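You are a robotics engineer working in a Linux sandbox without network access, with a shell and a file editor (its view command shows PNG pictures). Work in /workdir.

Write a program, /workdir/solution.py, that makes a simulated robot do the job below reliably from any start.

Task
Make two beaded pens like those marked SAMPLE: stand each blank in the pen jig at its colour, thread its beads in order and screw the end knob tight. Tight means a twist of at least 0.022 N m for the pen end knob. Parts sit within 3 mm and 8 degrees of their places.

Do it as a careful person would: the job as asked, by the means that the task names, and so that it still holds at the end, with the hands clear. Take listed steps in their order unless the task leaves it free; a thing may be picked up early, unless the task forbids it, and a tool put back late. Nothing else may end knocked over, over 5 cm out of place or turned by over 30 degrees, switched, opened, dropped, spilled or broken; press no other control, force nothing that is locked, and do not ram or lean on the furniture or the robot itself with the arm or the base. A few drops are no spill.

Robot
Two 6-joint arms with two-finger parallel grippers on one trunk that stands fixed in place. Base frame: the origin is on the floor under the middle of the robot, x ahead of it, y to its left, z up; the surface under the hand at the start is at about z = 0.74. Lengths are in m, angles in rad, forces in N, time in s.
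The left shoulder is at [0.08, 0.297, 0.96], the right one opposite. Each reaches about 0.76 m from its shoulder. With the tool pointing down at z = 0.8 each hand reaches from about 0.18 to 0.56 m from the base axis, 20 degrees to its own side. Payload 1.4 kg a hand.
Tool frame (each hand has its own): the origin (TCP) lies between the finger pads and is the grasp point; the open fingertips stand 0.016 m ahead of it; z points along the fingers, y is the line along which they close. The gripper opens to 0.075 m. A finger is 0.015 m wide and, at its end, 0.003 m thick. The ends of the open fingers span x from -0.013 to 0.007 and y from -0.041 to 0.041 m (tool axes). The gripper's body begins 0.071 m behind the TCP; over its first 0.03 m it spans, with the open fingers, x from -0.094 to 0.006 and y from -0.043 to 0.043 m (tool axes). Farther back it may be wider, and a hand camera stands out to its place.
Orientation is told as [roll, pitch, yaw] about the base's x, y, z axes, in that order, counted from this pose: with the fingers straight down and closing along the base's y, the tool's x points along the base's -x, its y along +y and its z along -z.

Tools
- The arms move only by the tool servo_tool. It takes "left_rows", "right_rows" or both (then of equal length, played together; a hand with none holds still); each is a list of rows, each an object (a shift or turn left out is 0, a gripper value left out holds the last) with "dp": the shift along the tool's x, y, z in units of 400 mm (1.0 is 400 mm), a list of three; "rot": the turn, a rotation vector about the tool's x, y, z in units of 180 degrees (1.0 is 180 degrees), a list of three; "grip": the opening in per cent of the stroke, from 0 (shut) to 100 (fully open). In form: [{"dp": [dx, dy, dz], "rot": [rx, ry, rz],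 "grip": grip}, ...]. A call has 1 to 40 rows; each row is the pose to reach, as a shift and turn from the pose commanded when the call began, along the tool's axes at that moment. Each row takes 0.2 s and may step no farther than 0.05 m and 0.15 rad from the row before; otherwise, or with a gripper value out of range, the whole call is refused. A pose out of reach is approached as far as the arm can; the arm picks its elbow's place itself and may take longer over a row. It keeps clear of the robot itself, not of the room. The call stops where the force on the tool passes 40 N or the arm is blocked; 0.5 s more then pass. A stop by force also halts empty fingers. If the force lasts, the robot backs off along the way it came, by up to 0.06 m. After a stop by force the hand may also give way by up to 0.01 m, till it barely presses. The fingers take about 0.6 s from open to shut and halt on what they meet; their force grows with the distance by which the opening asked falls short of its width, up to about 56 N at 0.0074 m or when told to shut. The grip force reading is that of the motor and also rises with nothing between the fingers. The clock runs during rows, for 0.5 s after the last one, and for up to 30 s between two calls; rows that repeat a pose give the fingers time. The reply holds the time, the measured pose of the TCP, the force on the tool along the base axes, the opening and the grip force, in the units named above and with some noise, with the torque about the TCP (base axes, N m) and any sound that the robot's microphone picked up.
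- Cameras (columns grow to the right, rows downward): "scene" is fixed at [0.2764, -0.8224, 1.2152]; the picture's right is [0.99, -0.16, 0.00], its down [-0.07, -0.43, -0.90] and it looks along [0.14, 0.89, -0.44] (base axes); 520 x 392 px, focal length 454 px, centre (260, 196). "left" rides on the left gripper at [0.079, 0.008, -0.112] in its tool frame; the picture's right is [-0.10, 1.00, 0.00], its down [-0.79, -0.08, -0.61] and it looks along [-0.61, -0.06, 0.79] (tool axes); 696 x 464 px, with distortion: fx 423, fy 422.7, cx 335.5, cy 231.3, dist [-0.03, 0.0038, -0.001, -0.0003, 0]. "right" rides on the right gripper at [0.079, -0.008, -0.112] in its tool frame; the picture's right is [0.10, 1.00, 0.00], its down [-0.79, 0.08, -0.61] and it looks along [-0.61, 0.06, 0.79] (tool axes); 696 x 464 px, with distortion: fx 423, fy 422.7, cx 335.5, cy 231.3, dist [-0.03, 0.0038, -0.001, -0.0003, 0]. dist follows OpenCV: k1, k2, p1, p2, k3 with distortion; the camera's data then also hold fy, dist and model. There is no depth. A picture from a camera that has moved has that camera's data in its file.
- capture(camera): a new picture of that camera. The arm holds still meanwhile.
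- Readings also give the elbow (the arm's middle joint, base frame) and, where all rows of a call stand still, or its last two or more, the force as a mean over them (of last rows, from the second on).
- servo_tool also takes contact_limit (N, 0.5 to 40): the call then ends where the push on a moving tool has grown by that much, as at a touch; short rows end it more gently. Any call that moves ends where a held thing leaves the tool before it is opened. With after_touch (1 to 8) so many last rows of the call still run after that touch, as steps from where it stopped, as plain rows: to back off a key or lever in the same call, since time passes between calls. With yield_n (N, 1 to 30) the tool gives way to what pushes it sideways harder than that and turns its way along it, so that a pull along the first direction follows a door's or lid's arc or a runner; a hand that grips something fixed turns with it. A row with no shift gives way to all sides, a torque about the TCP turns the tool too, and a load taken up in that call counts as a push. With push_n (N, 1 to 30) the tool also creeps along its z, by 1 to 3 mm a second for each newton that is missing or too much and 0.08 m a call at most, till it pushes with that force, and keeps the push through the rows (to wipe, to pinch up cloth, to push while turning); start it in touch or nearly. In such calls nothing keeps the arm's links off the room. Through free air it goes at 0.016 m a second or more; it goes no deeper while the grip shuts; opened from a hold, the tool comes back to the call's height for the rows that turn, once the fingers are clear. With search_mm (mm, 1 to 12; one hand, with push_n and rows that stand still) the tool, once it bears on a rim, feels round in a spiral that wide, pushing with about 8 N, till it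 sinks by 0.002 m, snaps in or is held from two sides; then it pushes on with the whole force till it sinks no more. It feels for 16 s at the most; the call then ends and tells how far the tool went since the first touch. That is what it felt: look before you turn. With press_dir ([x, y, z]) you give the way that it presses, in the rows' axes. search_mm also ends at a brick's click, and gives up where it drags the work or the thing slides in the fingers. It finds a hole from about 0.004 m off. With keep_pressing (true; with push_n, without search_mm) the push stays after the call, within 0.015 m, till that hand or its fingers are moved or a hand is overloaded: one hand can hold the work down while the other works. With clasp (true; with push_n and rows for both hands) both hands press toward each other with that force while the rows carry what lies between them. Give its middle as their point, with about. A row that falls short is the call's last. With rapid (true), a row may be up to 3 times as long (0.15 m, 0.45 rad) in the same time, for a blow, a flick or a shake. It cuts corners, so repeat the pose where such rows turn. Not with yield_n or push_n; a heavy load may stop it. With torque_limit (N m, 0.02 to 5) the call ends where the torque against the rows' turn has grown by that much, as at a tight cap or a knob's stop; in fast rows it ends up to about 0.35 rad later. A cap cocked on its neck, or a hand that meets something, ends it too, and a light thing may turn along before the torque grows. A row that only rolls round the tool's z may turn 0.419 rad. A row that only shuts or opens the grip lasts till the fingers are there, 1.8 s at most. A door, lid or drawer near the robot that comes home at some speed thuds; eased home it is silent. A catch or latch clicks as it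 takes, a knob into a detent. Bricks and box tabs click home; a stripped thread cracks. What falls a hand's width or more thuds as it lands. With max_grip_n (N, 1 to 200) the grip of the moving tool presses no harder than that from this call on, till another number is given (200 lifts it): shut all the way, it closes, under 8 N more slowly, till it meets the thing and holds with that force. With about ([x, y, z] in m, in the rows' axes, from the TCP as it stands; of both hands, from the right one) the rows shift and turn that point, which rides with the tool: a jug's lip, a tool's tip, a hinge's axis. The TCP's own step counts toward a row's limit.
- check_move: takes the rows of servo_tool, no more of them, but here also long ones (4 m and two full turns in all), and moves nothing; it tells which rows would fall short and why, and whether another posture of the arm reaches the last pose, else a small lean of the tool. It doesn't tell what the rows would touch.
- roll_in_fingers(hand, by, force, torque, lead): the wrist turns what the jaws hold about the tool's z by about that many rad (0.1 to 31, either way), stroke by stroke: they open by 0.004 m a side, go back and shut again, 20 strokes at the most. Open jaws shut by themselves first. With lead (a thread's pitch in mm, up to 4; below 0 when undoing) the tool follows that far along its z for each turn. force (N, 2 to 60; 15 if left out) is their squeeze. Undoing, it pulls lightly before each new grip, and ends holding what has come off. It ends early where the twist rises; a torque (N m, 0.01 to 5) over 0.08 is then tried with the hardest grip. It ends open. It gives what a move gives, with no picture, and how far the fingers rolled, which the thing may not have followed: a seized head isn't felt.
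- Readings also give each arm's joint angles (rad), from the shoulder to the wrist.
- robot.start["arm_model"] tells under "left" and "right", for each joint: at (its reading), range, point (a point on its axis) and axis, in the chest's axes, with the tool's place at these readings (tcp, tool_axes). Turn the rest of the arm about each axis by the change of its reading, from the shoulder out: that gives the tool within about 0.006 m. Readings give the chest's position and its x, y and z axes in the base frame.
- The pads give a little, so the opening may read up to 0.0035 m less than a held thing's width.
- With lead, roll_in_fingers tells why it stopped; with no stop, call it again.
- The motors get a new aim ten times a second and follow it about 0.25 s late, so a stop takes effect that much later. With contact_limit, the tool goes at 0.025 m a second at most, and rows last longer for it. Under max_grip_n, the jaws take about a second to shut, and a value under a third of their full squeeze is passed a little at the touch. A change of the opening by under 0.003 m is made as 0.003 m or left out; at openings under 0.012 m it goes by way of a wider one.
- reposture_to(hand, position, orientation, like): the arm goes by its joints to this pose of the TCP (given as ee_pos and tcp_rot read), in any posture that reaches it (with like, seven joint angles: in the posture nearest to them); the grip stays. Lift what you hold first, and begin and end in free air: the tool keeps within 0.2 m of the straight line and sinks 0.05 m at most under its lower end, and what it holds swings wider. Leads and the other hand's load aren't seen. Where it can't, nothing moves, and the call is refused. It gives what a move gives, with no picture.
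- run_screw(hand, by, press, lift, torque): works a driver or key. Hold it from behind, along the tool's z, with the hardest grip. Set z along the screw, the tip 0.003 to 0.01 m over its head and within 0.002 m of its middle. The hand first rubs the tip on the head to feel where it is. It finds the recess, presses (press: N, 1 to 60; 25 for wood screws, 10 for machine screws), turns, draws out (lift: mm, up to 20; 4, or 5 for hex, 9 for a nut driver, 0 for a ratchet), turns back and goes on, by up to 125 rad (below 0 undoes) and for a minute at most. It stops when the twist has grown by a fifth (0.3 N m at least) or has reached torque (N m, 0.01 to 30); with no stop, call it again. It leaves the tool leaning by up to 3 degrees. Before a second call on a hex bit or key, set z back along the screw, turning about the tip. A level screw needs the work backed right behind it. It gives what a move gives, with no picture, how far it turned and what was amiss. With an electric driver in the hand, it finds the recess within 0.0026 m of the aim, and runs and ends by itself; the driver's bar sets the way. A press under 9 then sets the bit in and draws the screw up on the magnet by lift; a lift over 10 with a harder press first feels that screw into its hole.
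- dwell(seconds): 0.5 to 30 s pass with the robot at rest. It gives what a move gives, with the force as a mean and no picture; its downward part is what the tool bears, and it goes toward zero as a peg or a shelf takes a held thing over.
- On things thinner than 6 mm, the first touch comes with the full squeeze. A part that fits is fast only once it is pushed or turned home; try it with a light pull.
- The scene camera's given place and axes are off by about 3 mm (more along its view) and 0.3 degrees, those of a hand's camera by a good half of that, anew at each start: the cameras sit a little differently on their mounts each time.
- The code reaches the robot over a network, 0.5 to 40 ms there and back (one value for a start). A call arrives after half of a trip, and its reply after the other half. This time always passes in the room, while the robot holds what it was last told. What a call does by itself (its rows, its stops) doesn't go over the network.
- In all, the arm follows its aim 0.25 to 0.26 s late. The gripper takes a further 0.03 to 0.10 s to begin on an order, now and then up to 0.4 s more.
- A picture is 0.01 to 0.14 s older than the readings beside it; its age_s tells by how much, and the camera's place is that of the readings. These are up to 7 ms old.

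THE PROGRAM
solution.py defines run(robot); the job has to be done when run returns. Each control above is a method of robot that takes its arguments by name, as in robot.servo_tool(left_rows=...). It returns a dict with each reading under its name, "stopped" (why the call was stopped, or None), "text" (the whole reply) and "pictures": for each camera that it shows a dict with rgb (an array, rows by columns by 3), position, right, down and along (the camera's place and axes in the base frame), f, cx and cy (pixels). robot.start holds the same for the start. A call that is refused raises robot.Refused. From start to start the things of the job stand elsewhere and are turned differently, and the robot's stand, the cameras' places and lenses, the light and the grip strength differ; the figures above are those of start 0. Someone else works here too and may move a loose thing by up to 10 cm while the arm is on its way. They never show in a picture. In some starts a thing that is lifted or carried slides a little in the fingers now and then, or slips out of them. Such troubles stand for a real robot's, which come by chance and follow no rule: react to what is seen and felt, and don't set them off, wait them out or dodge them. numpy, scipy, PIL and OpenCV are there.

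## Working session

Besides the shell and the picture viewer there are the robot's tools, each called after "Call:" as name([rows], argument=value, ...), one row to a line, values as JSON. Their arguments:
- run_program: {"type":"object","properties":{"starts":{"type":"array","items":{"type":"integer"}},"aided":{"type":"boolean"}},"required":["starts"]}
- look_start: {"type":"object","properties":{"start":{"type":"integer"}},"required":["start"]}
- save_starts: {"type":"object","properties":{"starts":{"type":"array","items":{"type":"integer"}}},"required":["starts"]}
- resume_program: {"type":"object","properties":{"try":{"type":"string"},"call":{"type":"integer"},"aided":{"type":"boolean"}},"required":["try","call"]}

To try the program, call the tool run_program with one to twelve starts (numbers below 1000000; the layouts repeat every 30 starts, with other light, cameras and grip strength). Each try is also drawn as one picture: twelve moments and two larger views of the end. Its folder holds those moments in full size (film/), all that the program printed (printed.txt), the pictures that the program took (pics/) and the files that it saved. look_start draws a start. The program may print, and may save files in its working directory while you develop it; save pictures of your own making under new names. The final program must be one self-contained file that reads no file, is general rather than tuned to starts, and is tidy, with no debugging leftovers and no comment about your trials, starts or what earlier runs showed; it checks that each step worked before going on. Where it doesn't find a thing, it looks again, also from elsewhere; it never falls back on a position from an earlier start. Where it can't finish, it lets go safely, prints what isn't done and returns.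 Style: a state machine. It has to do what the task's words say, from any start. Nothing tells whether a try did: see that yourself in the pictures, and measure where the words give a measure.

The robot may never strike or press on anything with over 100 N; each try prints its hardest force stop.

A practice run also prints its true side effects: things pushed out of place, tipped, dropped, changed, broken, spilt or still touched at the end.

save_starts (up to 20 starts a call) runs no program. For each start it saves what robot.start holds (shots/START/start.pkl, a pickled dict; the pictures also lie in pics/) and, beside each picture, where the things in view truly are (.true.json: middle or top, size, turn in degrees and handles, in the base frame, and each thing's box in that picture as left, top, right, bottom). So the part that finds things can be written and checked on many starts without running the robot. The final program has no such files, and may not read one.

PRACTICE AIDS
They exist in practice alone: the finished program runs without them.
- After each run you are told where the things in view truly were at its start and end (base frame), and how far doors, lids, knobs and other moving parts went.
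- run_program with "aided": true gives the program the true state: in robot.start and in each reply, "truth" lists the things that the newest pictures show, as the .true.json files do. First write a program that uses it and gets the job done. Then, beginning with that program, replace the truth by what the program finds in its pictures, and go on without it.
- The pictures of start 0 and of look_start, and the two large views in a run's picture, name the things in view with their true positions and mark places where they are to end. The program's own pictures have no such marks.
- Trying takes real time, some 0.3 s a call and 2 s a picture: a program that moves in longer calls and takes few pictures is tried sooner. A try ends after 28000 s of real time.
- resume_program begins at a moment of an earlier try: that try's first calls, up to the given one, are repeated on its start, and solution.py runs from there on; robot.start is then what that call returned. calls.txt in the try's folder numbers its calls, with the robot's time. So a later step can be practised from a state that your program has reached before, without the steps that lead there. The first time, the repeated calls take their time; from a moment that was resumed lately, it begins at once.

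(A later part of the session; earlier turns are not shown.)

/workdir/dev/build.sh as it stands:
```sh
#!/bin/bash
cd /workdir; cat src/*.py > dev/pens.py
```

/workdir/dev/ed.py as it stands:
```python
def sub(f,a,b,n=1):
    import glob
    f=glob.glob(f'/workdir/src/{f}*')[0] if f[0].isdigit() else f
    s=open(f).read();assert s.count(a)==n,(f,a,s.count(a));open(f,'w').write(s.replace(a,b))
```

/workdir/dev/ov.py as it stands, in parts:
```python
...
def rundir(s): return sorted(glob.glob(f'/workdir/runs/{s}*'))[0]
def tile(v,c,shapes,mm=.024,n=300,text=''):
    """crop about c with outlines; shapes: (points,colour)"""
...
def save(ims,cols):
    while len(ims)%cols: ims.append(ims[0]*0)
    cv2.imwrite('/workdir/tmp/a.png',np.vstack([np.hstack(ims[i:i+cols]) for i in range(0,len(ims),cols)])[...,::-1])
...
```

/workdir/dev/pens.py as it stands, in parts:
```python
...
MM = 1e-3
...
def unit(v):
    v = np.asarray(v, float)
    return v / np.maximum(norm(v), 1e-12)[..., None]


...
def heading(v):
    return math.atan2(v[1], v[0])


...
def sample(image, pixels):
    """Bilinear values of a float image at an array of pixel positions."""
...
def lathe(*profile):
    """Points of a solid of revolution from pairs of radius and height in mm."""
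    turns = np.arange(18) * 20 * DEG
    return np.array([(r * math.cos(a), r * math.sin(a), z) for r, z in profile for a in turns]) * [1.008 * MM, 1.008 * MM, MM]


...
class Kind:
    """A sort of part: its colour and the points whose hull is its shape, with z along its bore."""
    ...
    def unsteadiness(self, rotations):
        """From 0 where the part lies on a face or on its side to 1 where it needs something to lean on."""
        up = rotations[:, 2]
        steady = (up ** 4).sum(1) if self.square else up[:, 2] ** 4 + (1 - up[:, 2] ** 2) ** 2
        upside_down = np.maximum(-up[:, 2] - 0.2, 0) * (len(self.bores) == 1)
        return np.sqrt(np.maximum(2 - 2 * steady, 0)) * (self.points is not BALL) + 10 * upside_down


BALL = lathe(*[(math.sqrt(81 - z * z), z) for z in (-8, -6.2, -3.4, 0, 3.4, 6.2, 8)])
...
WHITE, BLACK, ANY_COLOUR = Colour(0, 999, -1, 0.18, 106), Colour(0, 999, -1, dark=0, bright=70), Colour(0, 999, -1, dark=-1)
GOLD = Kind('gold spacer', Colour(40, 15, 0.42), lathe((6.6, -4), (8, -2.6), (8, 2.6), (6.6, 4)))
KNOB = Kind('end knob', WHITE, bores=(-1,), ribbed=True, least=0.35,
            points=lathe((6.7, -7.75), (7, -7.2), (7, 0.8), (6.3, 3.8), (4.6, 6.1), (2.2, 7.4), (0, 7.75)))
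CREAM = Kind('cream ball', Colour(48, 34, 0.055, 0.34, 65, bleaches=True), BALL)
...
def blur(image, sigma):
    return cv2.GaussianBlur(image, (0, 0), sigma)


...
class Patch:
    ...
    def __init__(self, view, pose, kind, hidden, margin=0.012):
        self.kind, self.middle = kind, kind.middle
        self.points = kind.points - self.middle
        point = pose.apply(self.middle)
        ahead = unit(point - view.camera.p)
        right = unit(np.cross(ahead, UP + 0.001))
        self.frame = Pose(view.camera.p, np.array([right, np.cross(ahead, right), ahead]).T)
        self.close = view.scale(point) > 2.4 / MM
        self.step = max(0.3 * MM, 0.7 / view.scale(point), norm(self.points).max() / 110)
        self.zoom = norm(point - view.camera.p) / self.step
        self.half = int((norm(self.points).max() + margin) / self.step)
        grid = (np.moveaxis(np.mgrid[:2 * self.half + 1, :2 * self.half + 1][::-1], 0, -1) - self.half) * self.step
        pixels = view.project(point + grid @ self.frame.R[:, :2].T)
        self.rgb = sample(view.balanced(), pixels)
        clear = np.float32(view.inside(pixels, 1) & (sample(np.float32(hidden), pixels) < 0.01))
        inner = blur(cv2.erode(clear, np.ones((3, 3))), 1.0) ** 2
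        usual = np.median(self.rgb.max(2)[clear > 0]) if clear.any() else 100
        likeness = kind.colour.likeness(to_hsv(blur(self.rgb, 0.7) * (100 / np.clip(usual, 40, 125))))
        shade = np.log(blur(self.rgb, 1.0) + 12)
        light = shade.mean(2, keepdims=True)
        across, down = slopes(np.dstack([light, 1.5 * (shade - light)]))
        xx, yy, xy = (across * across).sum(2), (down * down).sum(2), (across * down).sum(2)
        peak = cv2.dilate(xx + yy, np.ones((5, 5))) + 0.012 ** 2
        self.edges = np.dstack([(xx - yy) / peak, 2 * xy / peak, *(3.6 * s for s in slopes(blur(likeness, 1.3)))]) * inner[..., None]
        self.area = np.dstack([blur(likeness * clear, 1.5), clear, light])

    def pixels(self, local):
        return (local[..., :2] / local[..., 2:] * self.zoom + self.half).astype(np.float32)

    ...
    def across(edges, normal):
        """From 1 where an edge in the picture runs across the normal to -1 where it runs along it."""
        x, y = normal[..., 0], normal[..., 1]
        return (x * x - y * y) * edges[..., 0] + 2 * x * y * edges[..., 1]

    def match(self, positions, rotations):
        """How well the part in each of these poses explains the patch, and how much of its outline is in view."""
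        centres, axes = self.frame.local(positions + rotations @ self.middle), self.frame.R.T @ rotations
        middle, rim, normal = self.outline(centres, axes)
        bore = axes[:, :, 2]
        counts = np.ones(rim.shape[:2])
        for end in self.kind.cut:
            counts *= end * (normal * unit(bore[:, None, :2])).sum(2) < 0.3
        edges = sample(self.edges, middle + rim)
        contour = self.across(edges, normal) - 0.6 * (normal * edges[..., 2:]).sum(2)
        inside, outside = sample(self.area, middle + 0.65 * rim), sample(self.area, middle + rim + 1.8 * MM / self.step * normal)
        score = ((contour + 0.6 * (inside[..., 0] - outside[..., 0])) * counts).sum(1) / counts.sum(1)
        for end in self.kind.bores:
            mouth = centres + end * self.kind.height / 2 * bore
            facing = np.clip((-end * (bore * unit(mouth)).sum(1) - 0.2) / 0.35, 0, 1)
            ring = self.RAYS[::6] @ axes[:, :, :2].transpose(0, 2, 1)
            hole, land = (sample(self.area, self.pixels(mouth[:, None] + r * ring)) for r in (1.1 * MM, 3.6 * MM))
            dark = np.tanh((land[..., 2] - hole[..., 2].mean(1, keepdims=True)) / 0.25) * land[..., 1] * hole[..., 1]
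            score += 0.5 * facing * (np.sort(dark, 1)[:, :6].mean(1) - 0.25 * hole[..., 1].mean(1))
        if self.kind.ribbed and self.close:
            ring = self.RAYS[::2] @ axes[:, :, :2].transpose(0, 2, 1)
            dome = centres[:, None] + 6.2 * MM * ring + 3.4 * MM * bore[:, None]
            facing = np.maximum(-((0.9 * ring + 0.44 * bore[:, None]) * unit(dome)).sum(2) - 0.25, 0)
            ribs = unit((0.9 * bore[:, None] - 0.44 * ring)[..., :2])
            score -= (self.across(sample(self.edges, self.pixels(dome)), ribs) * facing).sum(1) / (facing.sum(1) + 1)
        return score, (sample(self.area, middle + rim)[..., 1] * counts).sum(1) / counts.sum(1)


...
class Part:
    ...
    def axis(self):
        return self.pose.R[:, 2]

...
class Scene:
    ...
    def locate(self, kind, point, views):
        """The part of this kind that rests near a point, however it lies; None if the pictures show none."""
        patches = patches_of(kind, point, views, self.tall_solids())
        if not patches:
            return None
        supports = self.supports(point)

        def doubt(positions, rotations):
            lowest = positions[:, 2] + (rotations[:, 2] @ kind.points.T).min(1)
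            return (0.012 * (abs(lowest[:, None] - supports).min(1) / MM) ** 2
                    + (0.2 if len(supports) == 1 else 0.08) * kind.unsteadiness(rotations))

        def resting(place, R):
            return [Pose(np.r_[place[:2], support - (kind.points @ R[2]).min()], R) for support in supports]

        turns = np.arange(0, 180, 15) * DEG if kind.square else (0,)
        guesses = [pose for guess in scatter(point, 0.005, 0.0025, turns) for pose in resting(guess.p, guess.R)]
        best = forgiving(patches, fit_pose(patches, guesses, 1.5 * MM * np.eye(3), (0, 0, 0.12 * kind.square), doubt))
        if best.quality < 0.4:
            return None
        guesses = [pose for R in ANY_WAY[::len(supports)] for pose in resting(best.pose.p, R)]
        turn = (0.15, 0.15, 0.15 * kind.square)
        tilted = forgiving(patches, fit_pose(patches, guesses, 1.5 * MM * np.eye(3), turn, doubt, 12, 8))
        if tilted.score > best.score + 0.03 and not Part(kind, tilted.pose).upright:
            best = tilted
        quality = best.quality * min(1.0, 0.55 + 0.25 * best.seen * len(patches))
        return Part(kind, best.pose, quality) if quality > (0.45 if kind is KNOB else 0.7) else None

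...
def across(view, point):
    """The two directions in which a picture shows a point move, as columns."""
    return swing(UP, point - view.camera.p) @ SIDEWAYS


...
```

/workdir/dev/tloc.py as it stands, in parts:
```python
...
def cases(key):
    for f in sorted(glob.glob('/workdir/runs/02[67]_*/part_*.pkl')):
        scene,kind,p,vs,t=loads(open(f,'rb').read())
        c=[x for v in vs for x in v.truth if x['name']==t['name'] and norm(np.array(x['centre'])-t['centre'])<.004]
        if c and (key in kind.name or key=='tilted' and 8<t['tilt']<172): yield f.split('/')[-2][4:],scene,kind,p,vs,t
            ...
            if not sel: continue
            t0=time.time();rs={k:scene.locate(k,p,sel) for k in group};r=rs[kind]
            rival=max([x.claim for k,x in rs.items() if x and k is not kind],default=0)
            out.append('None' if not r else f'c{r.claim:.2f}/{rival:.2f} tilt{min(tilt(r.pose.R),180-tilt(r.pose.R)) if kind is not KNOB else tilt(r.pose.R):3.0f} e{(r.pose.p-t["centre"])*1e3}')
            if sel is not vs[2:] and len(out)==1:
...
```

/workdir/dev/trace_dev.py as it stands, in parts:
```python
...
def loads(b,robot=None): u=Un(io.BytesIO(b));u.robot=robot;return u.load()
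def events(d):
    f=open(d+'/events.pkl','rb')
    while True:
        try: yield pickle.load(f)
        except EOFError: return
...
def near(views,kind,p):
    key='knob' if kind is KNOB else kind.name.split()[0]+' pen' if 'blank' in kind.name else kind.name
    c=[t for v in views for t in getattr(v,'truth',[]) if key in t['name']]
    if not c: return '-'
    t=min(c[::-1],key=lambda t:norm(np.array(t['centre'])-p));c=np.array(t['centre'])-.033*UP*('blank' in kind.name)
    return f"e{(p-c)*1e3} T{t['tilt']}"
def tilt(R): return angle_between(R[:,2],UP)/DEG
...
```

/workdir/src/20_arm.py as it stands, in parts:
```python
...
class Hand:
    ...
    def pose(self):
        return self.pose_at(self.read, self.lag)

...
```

View /workdir/tmp/a.png

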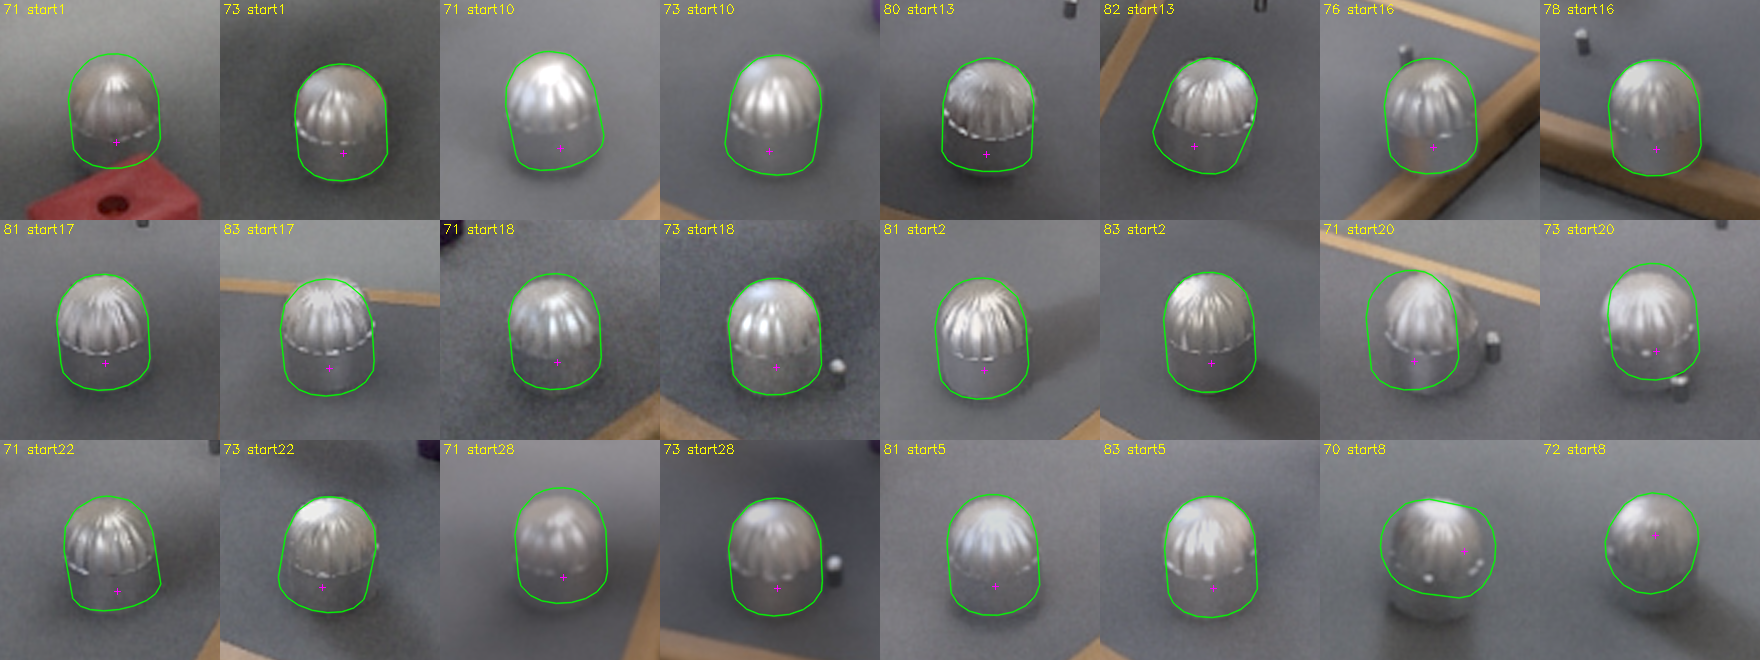

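Call:
run_program(starts=[10,22,28,20,18], aided=true)

```text
start 10: the program ran to its end; ended at 96 s after 61 calls; force stops 0; side effects: none; picture: runs/027_start10/film.png
truly, at the start (base frame, m): pink pen blank middle [0.685, 0.02, 0.827], turned -70.0 degrees; cream ball bead middle [0.413, -0.306, 0.756], turned -102.0 degrees; gold spacer bead middle [0.367, -0.332, 0.752], turned -142.0 degrees; red book bead middle [0.573, 0.076, 0.751], turned -27.0 degrees; gold spacer bead middle [0.547, -0.208, 0.744], turned -65.0 degrees; pink ball bead middle [0.403, 0.014, 0.748], turned 74.0 degrees; teal pen blank middle [0.665, 0.077, 0.827], turned -70.0 degrees; purple cube bead middle [0.44, 0.159, 0.755], turned -104.0 degrees; yellow daisy bead middle [0.53, -0.417, 0.745], turned -105.0 degrees; white barrel bead middle [0.386, -0.206, 0.758], turned -102.0 degrees; gold spacer bead middle [0.391, -0.262, 0.752], turned 43.0 degrees; green ball bead middle [0.496, 0.089, 0.748], turned 5.0 degrees; pen end knob middle [0.488, 0.222, 0.747], turned 77.0 degrees; pen end knob middle [0.393, 0.171, 0.756], turned -104.0 degrees; bead board middle [0.422, 0.187, 0.746], turned -104.0 degrees; blue ball bead middle [0.415, 0.26, 0.756], turned -104.0 degrees
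truly, at the end (base frame, m): pink pen blank middle [0.685, 0.02, 0.827], turned -70.0 degrees; cream ball bead middle [0.413, -0.306, 0.756], turned -102.0 degrees; gold spacer bead middle [0.367, -0.332, 0.752], turned -142.0 degrees; red book bead middle [0.573, 0.076, 0.751], turned -27.0 degrees; gold spacer bead middle [0.547, -0.208, 0.744], turned -65.0 degrees; pink ball bead middle [0.403, 0.014, 0.748], turned 74.0 degrees; teal pen blank middle [0.665, 0.077, 0.827], turned -70.0 degrees; purple cube bead middle [0.44, 0.159, 0.755], turned -104.0 degrees; yellow daisy bead middle [0.53, -0.417, 0.745], turned -105.0 degrees; white barrel bead middle [0.386, -0.206, 0.758], turned -102.0 degrees; gold spacer bead middle [0.391, -0.262, 0.752], turned 43.0 degrees; green ball bead middle [0.496, 0.089, 0.748], turned 5.0 degrees; pen end knob middle [0.488, 0.222, 0.747], turned 77.0 degrees; pen end knob middle [0.393, 0.171, 0.756], turned -104.0 degrees; blue ball bead middle [0.415, 0.26, 0.756], turned -104.0 degrees; letter e block middle [0.52, 0.335, 0.752], turned -89.0 degrees
PART pen end knob[0.5 0.2 0.8] 90 guess end knob [-1.2  0.1  1.7] q1.00
SUM calls 61 t 96 real 0 pens {} tight set() setbacks []

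start 22: the program ran to its end; ended at 100 s after 61 calls; force stops 0; side effects: none; picture: runs/027_start22/film.png
truly, at the start (base frame, m): pink pen blank middle [0.602, -0.005, 0.827], turned -73.0 degrees; cream ball bead middle [0.523, -0.382, 0.756], turned -45.0 degrees; gold spacer bead middle [0.41, -0.256, 0.744], turned 86.0 degrees; red book bead middle [0.438, 0.179, 0.759], turned -76.0 degrees; gold spacer bead middle [0.577, -0.289, 0.744], turned -62.0 degrees; pink ball bead middle [0.429, -0.043, 0.748], turned -64.0 degrees; teal pen blank middle [0.585, 0.052, 0.827], turned -73.0 degrees; purple cube bead middle [0.449, 0.134, 0.755], turned -76.0 degrees; yellow daisy bead middle [0.542, -0.438, 0.753], turned -160.0 degrees; white barrel bead middle [0.42, -0.158, 0.75], turned 138.0 degrees; gold spacer bead middle [0.486, -0.323, 0.752], turned -97.0 degrees; green ball bead middle [0.426, 0.017, 0.748], turned -133.0 degrees; pen end knob middle [0.491, 0.218, 0.747], turned -83.0 degrees; pen end knob middle [0.402, 0.122, 0.756], turned -76.0 degrees; blue ball bead middle [0.38, 0.212, 0.756], turned -76.0 degrees; bead board middle [0.42, 0.15, 0.746], turned -76.0 degrees
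truly, at the end (base frame, m): pink pen blank middle [0.602, -0.005, 0.827], turned -73.0 degrees; cream ball bead middle [0.523, -0.382, 0.756], turned -45.0 degrees; gold spacer bead middle [0.41, -0.256, 0.744], turned 86.0 degrees; red book bead middle [0.438, 0.179, 0.759], turned -76.0 degrees; gold spacer bead middle [0.577, -0.289, 0.744], turned -62.0 degrees; pink ball bead middle [0.429, -0.043, 0.748], turned -64.0 degrees; teal pen blank middle [0.585, 0.052, 0.827], turned -73.0 degrees; purple cube bead middle [0.449, 0.134, 0.755], turned -76.0 degrees; yellow daisy bead middle [0.542, -0.438, 0.753], turned -160.0 degrees; white barrel bead middle [0.42, -0.158, 0.75], turned 138.0 degrees; gold spacer bead middle [0.486, -0.323, 0.752], turned -97.0 degrees; green ball bead middle [0.426, 0.017, 0.748], turned -133.0 degrees; pen end knob middle [0.491, 0.218, 0.747], turned -83.0 degrees; pen end knob middle [0.402, 0.122, 0.756], turned -76.0 degrees; letter e block middle [0.52, 0.285, 0.752], turned -89.0 degrees; letter f block middle [0.453, 0.285, 0.752], turned -95.0 degrees
PART pen end knob[0.5 0.2 0.8] 90 guess end knob [-0.9  0.4  0. ] q1.06
SUM calls 61 t 100 real 0 pens {} tight set() setbacks []

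start 28: the program ran to its end; ended at 93 s after 61 calls; force stops 0; side effects: none; picture: runs/027_start28/film.png
truly, at the start (base frame, m): pink pen blank middle [0.654, -0.001, 0.827], turned -115.0 degrees; cream ball bead middle [0.434, -0.347, 0.756], turned -89.0 degrees; gold spacer bead middle [0.541, -0.403, 0.744], turned 44.0 degrees; red book bead middle [0.497, 0.125, 0.759], turned -66.0 degrees; gold spacer bead middle [0.554, -0.245, 0.744], turned 83.0 degrees; pink ball bead middle [0.381, -0.05, 0.748], turned -115.0 degrees; teal pen blank middle [0.679, 0.054, 0.827], turned -115.0 degrees; purple cube bead middle [0.515, 0.083, 0.755], turned -66.0 degrees; yellow daisy bead middle [0.443, -0.443, 0.745], turned 33.0 degrees; white barrel bead middle [0.509, -0.277, 0.75], turned -85.0 degrees; gold spacer bead middle [0.386, -0.301, 0.752], turned -89.0 degrees; green ball bead middle [0.626, -0.082, 0.748], turned 135.0 degrees; pen end knob middle [0.536, 0.17, 0.747], turned -104.0 degrees; pen end knob middle [0.464, 0.068, 0.756], turned 91.0 degrees; blue ball bead middle [0.434, 0.147, 0.756], turned -66.0 degrees; letter f block middle [0.453, 0.235, 0.752], turned -95.0 degrees
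truly, at the end (base frame, m): pink pen blank middle [0.654, -0.001, 0.827], turned -115.0 degrees; cream ball bead middle [0.434, -0.347, 0.756], turned -89.0 degrees; gold spacer bead middle [0.541, -0.403, 0.744], turned 44.0 degrees; red book bead middle [0.497, 0.125, 0.759], turned -66.0 degrees; gold spacer bead middle [0.554, -0.245, 0.744], turned 83.0 degrees; pink ball bead middle [0.381, -0.05, 0.748], turned -115.0 degrees; teal pen blank middle [0.679, 0.054, 0.827], turned -115.0 degrees; purple cube bead middle [0.515, 0.083, 0.755], turned -66.0 degrees; yellow daisy bead middle [0.443, -0.443, 0.745], turned 33.0 degrees; white barrel bead middle [0.509, -0.277, 0.75], turned -85.0 degrees; gold spacer bead middle [0.386, -0.301, 0.752], turned -89.0 degrees; green ball bead middle [0.626, -0.082, 0.748], turned 135.0 degrees; pen end knob middle [0.536, 0.17, 0.747], turned -104.0 degrees; pen end knob middle [0.464, 0.068, 0.756], turned 91.0 degrees; letter e block middle [0.52, 0.235, 0.752], turned -89.0 degrees; letter f block middle [0.453, 0.235, 0.752], turned -95.0 degrees
PART pen end knob[0.5 0.2 0.8] 90 guess end knob [-1.9  0.4 -0.7] q0.99
SUM calls 61 t 92 real 0 pens {} tight set() setbacks []

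start 20: the program ran to its end; ended at 109 s after 69 calls; force stops 0; side effects: none; picture: runs/027_start20/film.png
truly, at the start (base frame, m): pink pen blank middle [0.635, 0.07, 0.827], turned -90.0 degrees; cream ball bead middle [0.55, -0.309, 0.748], turned -61.0 degrees; gold spacer bead middle [0.461, -0.394, 0.748], turned 113.0 degrees; red book bead middle [0.423, 0.124, 0.759], turned -119.0 degrees; gold spacer bead middle [0.495, -0.227, 0.752], turned -86.0 degrees; pink ball bead middle [0.37, -0.08, 0.748], turned -83.0 degrees; teal pen blank middle [0.635, 0.13, 0.827], turned -90.0 degrees; purple cube bead middle [0.49, 0.11, 0.747], turned -168.0 degrees; yellow daisy bead middle [0.533, -0.464, 0.745], turned 8.0 degrees; white barrel bead middle [0.313, -0.224, 0.75], turned -180.0 degrees; gold spacer bead middle [0.482, -0.274, 0.752], turned 59.0 degrees; green ball bead middle [0.621, -0.077, 0.748], turned 40.0 degrees; pen end knob middle [0.532, 0.187, 0.748], turned -87.0 degrees; pen end knob middle [0.324, 0.078, 0.756], turned -112.0 degrees; blue ball bead middle [0.383, 0.196, 0.756], turned -120.0 degrees; bead board middle [0.37, 0.124, 0.746], turned -120.0 degrees
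truly, at the end (base frame, m): pink pen blank middle [0.635, 0.07, 0.827], turned -90.0 degrees; cream ball bead middle [0.55, -0.309, 0.748], turned -61.0 degrees; gold spacer bead middle [0.461, -0.394, 0.748], turned 113.0 degrees; red book bead middle [0.423, 0.124, 0.759], turned -119.0 degrees; gold spacer bead middle [0.495, -0.227, 0.752], turned -86.0 degrees; pink ball bead middle [0.37, -0.08, 0.748], turned -83.0 degrees; teal pen blank middle [0.635, 0.13, 0.827], turned -90.0 degrees; purple cube bead middle [0.49, 0.11, 0.747], turned -168.0 degrees; yellow daisy bead middle [0.533, -0.464, 0.745], turned 8.0 degrees; white barrel bead middle [0.313, -0.224, 0.75], turned -180.0 degrees; gold spacer bead middle [0.482, -0.274, 0.752], turned 59.0 degrees; green ball bead middle [0.621, -0.077, 0.748], turned 40.0 degrees; pen end knob middle [0.532, 0.187, 0.748], turned -87.0 degrees; pen end knob middle [0.324, 0.078, 0.756], turned -112.0 degrees; letter e block middle [0.52, 0.285, 0.752], turned -89.0 degrees; letter f block middle [0.453, 0.285, 0.752], turned -95.0 degrees
PART gold spacer bead[ 0.5 -0.4  0.8] 58 guess gold spacer [ 1.   0.5 -0.7] q1.31
PART pen end knob[0.5 0.2 0.8] 0 guess end knob [-0.4  0.9 -0.2] q0.85
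SUM calls 69 t 109 real 0 pens {} tight set() setbacks []

start 18: the program ran to its end; ended at 129 s after 77 calls; force stops 0; side effects: none; picture: runs/027_start18/film.png
truly, at the start (base frame, m): pink pen blank middle [0.624, 0.057, 0.827], turned -124.0 degrees; cream ball bead middle [0.487, -0.341, 0.756], turned 23.0 degrees; gold spacer bead middle [0.446, -0.365, 0.752], turned -90.0 degrees; red book bead middle [0.459, 0.18, 0.759], turned -98.0 degrees; gold spacer bead middle [0.483, -0.169, 0.747], turned -131.0 degrees; pink ball bead middle [0.356, -0.001, 0.748], turned -103.0 degrees; teal pen blank middle [0.658, 0.107, 0.827], turned -124.0 degrees; purple cube bead middle [0.452, 0.134, 0.755], turned -98.0 degrees; yellow daisy bead middle [0.56, -0.349, 0.745], turned 147.0 degrees; white barrel bead middle [0.46, -0.145, 0.747], turned 156.0 degrees; gold spacer bead middle [0.269, -0.221, 0.744], turned 137.0 degrees; green ball bead middle [0.425, -0.073, 0.748], turned 96.0 degrees; pen end knob middle [0.545, 0.122, 0.748], turned -169.0 degrees; pen end knob middle [0.403, 0.151, 0.756], turned 167.0 degrees; blue ball bead middle [0.418, 0.232, 0.756], turned -98.0 degrees; bead board middle [0.432, 0.16, 0.746], turned -98.0 degrees
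truly, at the end (base frame, m): pink pen blank middle [0.624, 0.057, 0.827], turned -124.0 degrees; cream ball bead middle [0.487, -0.341, 0.756], turned 23.0 degrees; gold spacer bead middle [0.446, -0.365, 0.752], turned -90.0 degrees; red book bead middle [0.459, 0.18, 0.759], turned -98.0 degrees; gold spacer bead middle [0.483, -0.169, 0.747], turned -131.0 degrees; pink ball bead middle [0.356, -0.001, 0.748], turned -103.0 degrees; teal pen blank middle [0.658, 0.107, 0.827], turned -124.0 degrees; purple cube bead middle [0.452, 0.134, 0.755], turned -98.0 degrees; yellow daisy bead middle [0.56, -0.349, 0.745], turned 147.0 degrees; white barrel bead middle [0.46, -0.145, 0.747], turned 156.0 degrees; gold spacer bead middle [0.269, -0.221, 0.744], turned 137.0 degrees; green ball bead middle [0.425, -0.073, 0.748], turned 96.0 degrees; pen end knob middle [0.544, 0.039, 0.748], turned -164.0 degrees; pen end knob middle [0.403, 0.151, 0.756], turned 167.0 degrees; bead board middle [0.432, 0.16, 0.746], turned -98.0 degrees; pen blank holder middle [0.641, 0.082, 0.76], turned -124.0 degrees
PART gold spacer bead[ 0.5 -0.2  0.8] 29 guess gold spacer [-2.7  0.7 -2.3] q1.45
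PART white barrel bead[ 0.5 -0.1  0.8] 85 guess white barrel [-2.5  0.1  1.2] q1.67
PART pen end knob[0.6 0.1 0.8] 0 guess end knob [-3.2  1.1 -0.2] q0.77
SUM calls 77 t 128 real 0 pens {} tight set() setbacks []
```

```bash
cd /workdir && rm -f tmp/a.png; python - <<'E'
import sys;sys.path.insert(0,'/workdir/dev')
from tloc import *
ims=[]
for run,scene,kind,p,vs,t in cases('knob'):
    if t['tilt']>10 or run in('start8','start1','start20'):
        r=scene.locate(kind,p,vs);print(run,t['tilt'],t['yaw'],r and (r.quality,tilt(r.pose.R),heading(r.axis)/DEG))
        for v in vs: ims.append(tile(v,p,[],.014,220,text=run))
save(ims,8)
E
```

```text
start1 0 -146.0 (np.float64(0.6295408974487502), 0.0, 0.0)
start20 0 -112.0 (np.float64(0.8710011878814321), 21.821954816600684, -44.69899342807526)
start8 0 38.0 (np.float64(0.713293024478439), 63.88742816067354, -160.5951347172884)
start10 90 77.0 (np.float64(1.1074342038620315), 88.9506309561506, 167.74068521474632)
start20 0 -87.0 (np.float64(0.8704467904714717), 0.0, 0.0)
start22 90 -83.0 (np.float64(1.0710617548546728), 89.5195632889507, -172.3361753292876)
start28 90 -104.0 (np.float64(1.2249350917445294), 90.2152438784432, 160.19923289796176)
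```

View /workdir/tmp/a.png

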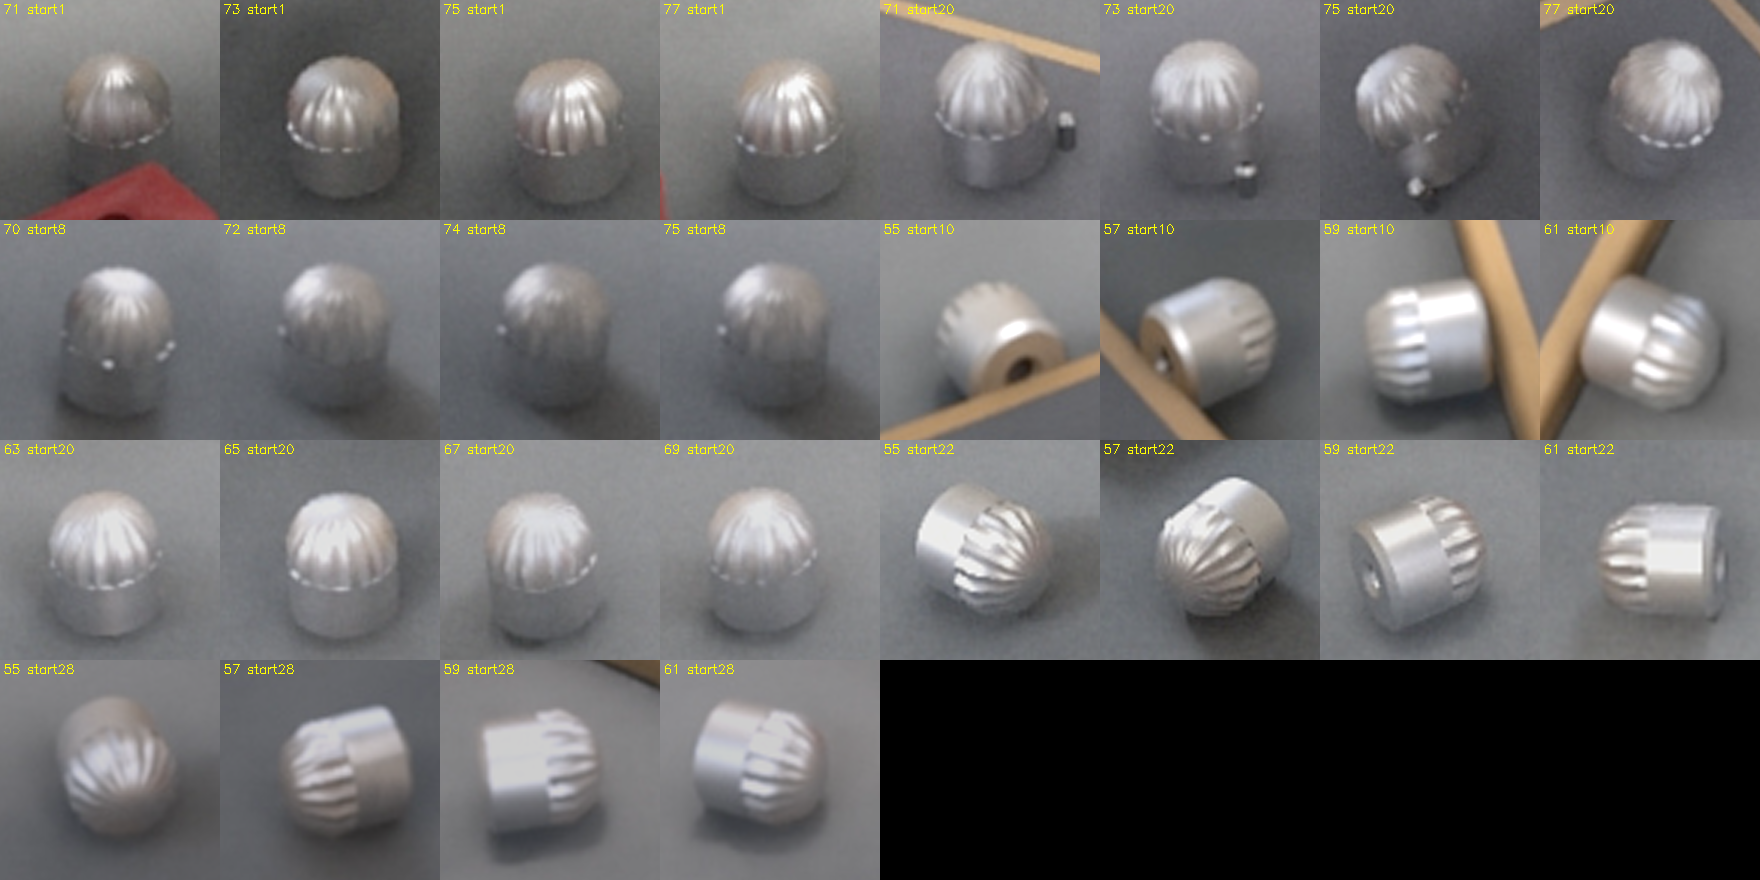

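```bash
cd /workdir && python - <<'E'
import sys;sys.path.insert(0,'dev')
from ed import sub
sub('50','''KNOB = Kind('end knob', WHITE, bores=(-1,), ribbed=True, least=0.35,
            points=lathe((6.7, -7.75), (7, -7.2), (7, 0.8), (6.3, 3.8), (4.6, 6.1), (2.2, 7.4), (0, 7.75)))''',
'''KNOB = Kind('end knob', WHITE, bores=(-1,), ribbed=True, least=0.35,
            points=lathe((6.2, -7.75), (6.9, -7), (6.9, 0.8), (6.2, 3.8), (4.5, 6.1), (2.2, 7.4), (0, 7.75)))''')
sub('50','''        edges = sample(self.edges, middle + rim)
''','''        if self.kind.ribbed and self.kind.colour is WHITE:      # where it faces down, bright metal mirrors the table
            counts *= np.clip(0.6 - normal[..., 1], 0.3, 1)
        edges = sample(self.edges, middle + rim)
''')
sub('50','''            ring = self.RAYS[::2] @ axes[:, :, :2].transpose(0, 2, 1)
            dome = centres[:, None] + 6.2 * MM * ring + 3.4 * MM * bore[:, None]
            facing = np.maximum(-((0.9 * ring + 0.44 * bore[:, None]) * unit(dome)).sum(2) - 0.25, 0)
            ribs = unit((0.9 * bore[:, None] - 0.44 * ring)[..., :2])
            score -= (self.across(sample(self.edges, self.pixels(dome)), ribs) * facing).sum(1) / (facing.sum(1) + 1)
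''','''            ring, pole = self.RAYS[::2] @ axes[:, :, :2].transpose(0, 2, 1), bore[:, None]
            for latitude, weight in ((-0.07, 0.5), (0.3, -0.4), (0.55, -0.4), (0.85, -0.4)):     # the dome's edge, then its ribs
                outward = math.cos(latitude) * ring + math.sin(latitude) * pole
                dome = centres[:, None] + 0.7 * MM * pole + 6.9 * MM * outward
                facing = np.maximum(-(outward * unit(dome)).sum(2) - 0.25, 0)
                meridian = unit((pole - math.sin(latitude) * outward)[..., :2])
                grain = self.across(sample(self.grain, self.pixels(dome)), meridian)
                score += weight * (grain * facing).sum(1) / (facing.sum(1) + 1)
''')
sub('50','''        self.area = np.dstack''','''        self.grain = blur(self.edges[..., :2], 1.3)
        self.area = np.dstack''')
sub('50','''        upside_down = np.maximum(-up[:, 2] - 0.2, 0) * (len(self.bores) == 1)
        return np.sqrt(np.maximum(2 - 2 * steady, 0)) * (self.points is not BALL) + 10 * upside_down''',
'''        upside_down = np.maximum(-up[:, 2] - 0.2, 0) * (len(self.bores) == 1)
        return np.sqrt(np.maximum(2 - 2 * steady, 0)) * (self.points is not BALL) * (1 + 2 * self.ribbed) + 10 * upside_down''')
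sub('60','''        if tilted.score > best.score + 0.03 and''','''        self.margin = tilted.score - best.score, Part(kind, tilted.pose).axis[2]
        if tilted.score > best.score + 0.03 and''')
sub('dev/tloc.py',"""e{(r.pose.p-t["centre"])*1e3}')""","""e{(r.pose.p-t["centre"])*1e3} m{np.round(scene.margin,2).tolist()}')""")
sub('dev/tloc.py',"for k in group};r","for k in sorted(group,key=lambda k:k is kind)};r")
E
sh dev/build.sh; rm -f tmp/a.png; python dev/tloc.py knob 2; python - <<'E'
import sys;sys.path.insert(0,'/workdir/dev')
from ov import *
for c,st,name,b,r in events(rundir('025_start3')):
    if name=='locate' and c>500:
        (s,k,p,vs),_=loads(b)
        if k is KNOB: r=s.locate(k,p,vs);print(c,r.quality,tilt(r.pose.R),near(vs,k,r.pose.p),np.round(s.margin,2).tolist())
E
```

```text
start1 end knob T 0 c0.58/0.00 tilt  0 e[ 0.5 -1.7 -0. ] m[-0.01, 1.0] | c0.52/0.00 tilt  0 e[-1.6  0.1 -0.8] m[0.01, -0.0]
start10 end knob T 0 c1.00/0.00 tilt  0 e[-0.2 -1.4  1.9] m[-0.01, 0.98] | c0.82/0.00 tilt  0 e[-0.4 -1.2  2.5] m[-0.09, 0.48]
start13 end knob T 0 c0.90/0.00 tilt  0 e[ 0.  -0.5  3. ] m[-0.08, 0.0] | c0.99/0.00 tilt  0 e[-0.3  0.7  2.4] m[-0.13, 0.99]
start16 end knob T 0 c0.77/0.00 tilt  0 e[-0.5 -0.3  0.9] m[0.03, 1.0] | c0.62/0.00 tilt  0 e[ 0.5 -0.9  0.7] m[-0.0, 1.0]
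start17 end knob T 0 c0.70/0.00 tilt  0 e[ 0.3 -0.2  1.4] m[-0.09, 1.0] | c0.94/0.00 tilt  0 e[1.1 0.4 1.6] m[-0.05, 1.0]
start18 end knob T 0 c1.04/0.00 tilt  0 e[-0.4 -0.6  1.1] m[-0.03, 1.0] | c0.98/0.00 tilt  0 e[-1.   0.3  1.2] m[-0.01, 1.0]
start2 end knob T 0 c0.81/0.00 tilt  0 e[-0.9  1.1  0.3] m[0.04, 1.0] | c0.95/0.00 tilt  0 e[-0.6  0.5  0.1] m[-0.01, 1.0]
start20 end knob T 0 c0.75/0.00 tilt  0 e[ 0.5 -0.9  2.1] m[0.04, 1.0] | c1.00/0.80 tilt  0 e[-0.2 -0.4  2.5] m[-0.16, 0.96]
start22 end knob T 0 c0.67/0.00 tilt  0 e[0.2 0.2 1. ] m[0.0, 1.0] | c0.86/0.00 tilt  0 e[1.1 1.4 1. ] m[-0.03, 1.0]
start28 end knob T 0 c0.69/0.00 tilt  0 e[-1.6  0.1  0.6] m[0.03, 1.0] | c0.66/0.00 tilt  0 e[-0.4  0.5  0.2] m[-0.01, 1.0]
start5 end knob T 0 c0.93/0.00 tilt  0 e[-0.6  1.1  0.8] m[0.0, 1.0] | c0.86/0.00 tilt  0 e[-0.4  0.3  1.8] m[-0.15, 0.95]
start8 end knob T 0 c0.39/0.00 tilt  0 e[0.5 1.2 0.6] m[-0.0, 1.0] | c0.44/0.00 tilt  0 e[1.5 1.6 0.1] m[0.01, 1.0]
start10 end knob T 90 c1.16/0.00 tilt 90 e[0.  0.  0.3] m[0.48, 0.0] | c1.04/0.79 tilt 87 e[-1.9 -0.9 -0.4] m[0.18, 0.05]
start20 end knob T 0 c1.00/0.00 tilt  0 e[ 1.3  0.6 -1.4] m[-0.02, 1.0] | c0.89/0.00 tilt  0 e[ 1.   0.8 -0.3] m[-0.01, 1.0]
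start22 end knob T 90 c1.02/0.00 tilt 90 e[-0.3  0.2 -0.4] m[0.3, -0.01] | c0.91/0.00 tilt 89 e[-0.2 -0.  -1.2] m[0.2, 0.01]
start28 end knob T 90 c1.15/0.74 tilt 90 e[-1.2 -0.7 -0.8] m[0.36, 0.0] | c1.02/0.82 tilt 89 e[-1.3 -1.1 -0.9] m[0.39, 0.01]
504 1.2992923896867004 0.0 e[ 0.4  0.5 -1.1] T0 [0.01, 1.0]
565 1.3530724447651619 0.0 e[-0.   0.9  0.9] T0 [-0.05, 0.98]
```

```bash
cd /workdir && rm -f tmp/a.png; python dev/tloc.py barrel 2 | cut -c1-150; python dev/tloc.py cream 2 | cut -c1-150;  python dev/tloc.py tilted 2 | grep -v "knob\|cream\|barrel"
```

```text
start1 white barrel T 0 c1.28/0.24 tilt  0 e[-1.8  0.8  1.7] m[-0.01, -1.0] | c1.73/1.36 tilt  0 e[ 0.5  0.3 -0.3] m[0.02, -1.0]
start10 white barrel T 0 c1.47/0.56 tilt  0 e[ 0.1 -1.4  0.7] m[-0.02, 1.0] | c1.67/1.04 tilt  0 e[ 0.7 -1.3  0.8] m[-0.02, -1.0]
start13 white barrel T 0 c1.55/1.12 tilt  0 e[-0.8  0.6  1. ] m[0.02, 1.0] | c1.81/1.07 tilt  0 e[-0.6  0.4  1. ] m[-0.0, -1.0]
start16 white barrel T 0 None | None
start17 white barrel T 0 c1.00/0.00 tilt  0 e[-1.5 -0.9  1.5] m[0.01, 1.0] | c1.79/0.94 tilt  0 e[-1.6 -1.   1.7] m[0.02, 1.0]
start18 white barrel T 85 c1.49/1.03 tilt 86 e[-1.1 -0.1  1.4] m[0.9, -0.07] | c1.69/1.04 tilt 85 e[-1.9  1.6  0.7] m[0.95, -0.09]
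start2 white barrel T 0 c1.27/0.82 tilt  0 e[0.2 1.  1.3] m[0.01, 1.0] | c1.90/1.18 tilt  0 e[0.9 0.5 1.4] m[-0.0, -1.0]
start20 white barrel T 0 c1.22/0.80 tilt  0 e[-1.3 -0.8  1.3] m[-0.01, 1.0] | c1.61/0.81 tilt  0 e[-0.9 -0.5  2.4] m[0.0, 1.0]
start22 white barrel T 0 c1.31/1.10 tilt  0 e[0.1 1.5 0.7] m[-0.01, 1.0] | c1.78/1.14 tilt  0 e[-1.   1.7  1.2] m[0.01, 1.0]
start28 white barrel T 0 c1.38/0.98 tilt  0 e[-1.5 -0.2 -0.7] m[-0.06, -1.0] | c1.88/1.24 tilt  0 e[-0.8 -0.8  0. ] m[-0.01, 1.0]
start5 white barrel T 0 c0.99/0.00 tilt  0 e[0.6 0.7 1.8] m[-0.01, 1.0] | c1.83/0.90 tilt  0 e[ 0.3 -0.5  2.8] m[0.02, 1.0]
start8 white barrel T 0 c1.77/1.15 tilt  0 e[0.4 0.1 0.2] m[-0.01, 1.0] | c1.13/1.11 tilt  0 e[-0.1  0.2  0.4] m[0.02, 1.0]
start18 white barrel T 85 c1.54/1.17 tilt 85 e[-1.6  1.7  0.2] m[0.94, 0.09] | c1.51/0.96 tilt 84 e[-1.2  0.7  0.2] m[0.97, -0.1]
start1 cream ball T 38 c1.82/0.00 tilt 34 e[-0.6  0.8  0.9] m[0.49, -0.83] | c2.12/0.42 tilt 29 e[-0.3  0.4  1.1] m[0.62, 0.87]
start10 cream ball T 0 c2.03/0.47 tilt  0 e[-0.3 -0.9 -0.3] m[0.03, 1.0] | c2.19/0.73 tilt  0 e[-0.5 -0.9  0.6] m[-0.01, 1.0]
start13 cream ball T 0 c2.15/0.82 tilt  0 e[-0.7  0.6  0.8] m[0.02, -0.98] | c2.18/1.01 tilt  0 e[-0.1  0.1  0.6] m[0.02, 0.99]
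start16 cream ball T 0 c1.98/0.57 tilt  0 e[-0.1 -0.3  0.4] m[0.01, 1.0] | c2.08/0.88 tilt  0 e[-0.6 -0.5  0.9] m[-0.01, 0.99]
start17 cream ball T 0 c1.81/0.00 tilt  0 e[-2.4  1.5  0.1] m[-0.03, 1.0] | c2.00/0.73 tilt  0 e[-0.3  0.7 -1.7] m[-0.26, -0.97]
start18 cream ball T 0 c2.01/0.57 tilt  0 e[ 0.9  0.3 -1.8] m[0.01, -1.0] | c2.03/0.60 tilt  0 e[ 0.3  0.3 -1.5] m[-0.1, -0.97]
start2 cream ball T 0 c1.97/0.52 tilt  0 e[ 0.1  1.6 -1.9] m[-0.07, -0.98] | c2.01/0.81 tilt 13 e[ 0.5 -0.9 -1.4] m[0.04, -0.98]
start20 cream ball T 0 c2.12/0.88 tilt  0 e[-0.3  1.1 -1.7] m[-0.46, 0.63] | c1.17/0.54 tilt 13 e[-7.2  4.   0.3] m[0.08, -0.97]
start22 cream ball T 0 c1.89/0.00 tilt  0 e[ 0.5  0.6 -1.6] m[-0.23, -0.98] | c2.04/0.00 tilt  0 e[ 0.7  0.5 -1.2] m[-0.03, 0.99]
start28 cream ball T 0 c1.92/0.00 tilt  0 e[-0.7 -0.  -0.5] m[-0.04, 0.98] | c1.86/0.00 tilt  0 e[-0.8  0.  -0.4] m[0.02, -1.0]
start5 cream ball T 0 c1.99/0.75 tilt  0 e[ 0.2  0.1 -1.1] m[0.0, -0.99] | c1.95/0.71 tilt  0 e[ 0.5  0.1 -1.4] m[0.0, 1.0]
start8 cream ball T 59 c2.11/0.61 tilt 55 e[-0.2 -1.1 -2.3] m[0.64, 0.57] | c1.81/0.83 tilt 57 e[ 0.3 -1.5 -1.1] m[0.31, 0.54]
start13 red book T 90 c1.79/0.00 tilt 88 e[-0.6 -0.9  2.3] m[0.84, -0.04] | c1.08/0.00 tilt 81 e[-1.3  4.3  6.3] m[0.36, -0.16]
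start16 gold spacer T 58 c1.54/0.79 tilt 50 e[ 0.1 -0.7  1.1] m[0.58, -0.65] | c1.45/0.85 tilt 60 e[ 0.1 -0.8  0.8] m[0.47, -0.51]
start17 purple cube T 90 c1.60/0.00 tilt 88 e[-0.6 -0.8  1. ] m[0.27, 0.04] | c1.65/0.00 tilt 90 e[-0.2 -0.9  0.2] m[0.31, 0.01]
start2 purple cube T 40 c1.67/0.00 tilt 42 e[-0.8  0.9 -0.8] m[0.95, -0.74] | c1.68/0.00 tilt 43 e[-1.  -0.6 -1.6] m[0.84, -0.73]
start18 gold spacer T 29 c1.70/0.95 tilt 21 e[-3.2  2.  -0.6] m[0.22, 0.93] | c1.56/0.87 tilt 24 e[-1.   1.7 -1.7] m[0.2, -0.91]
start20 gold spacer T 58 c1.47/0.00 tilt 53 e[-1.3  1.5  0.5] m[0.66, 0.6] | c1.49/0.89 tilt 32 e[-0.2  2.4 -1.8] m[0.35, 0.85]
```

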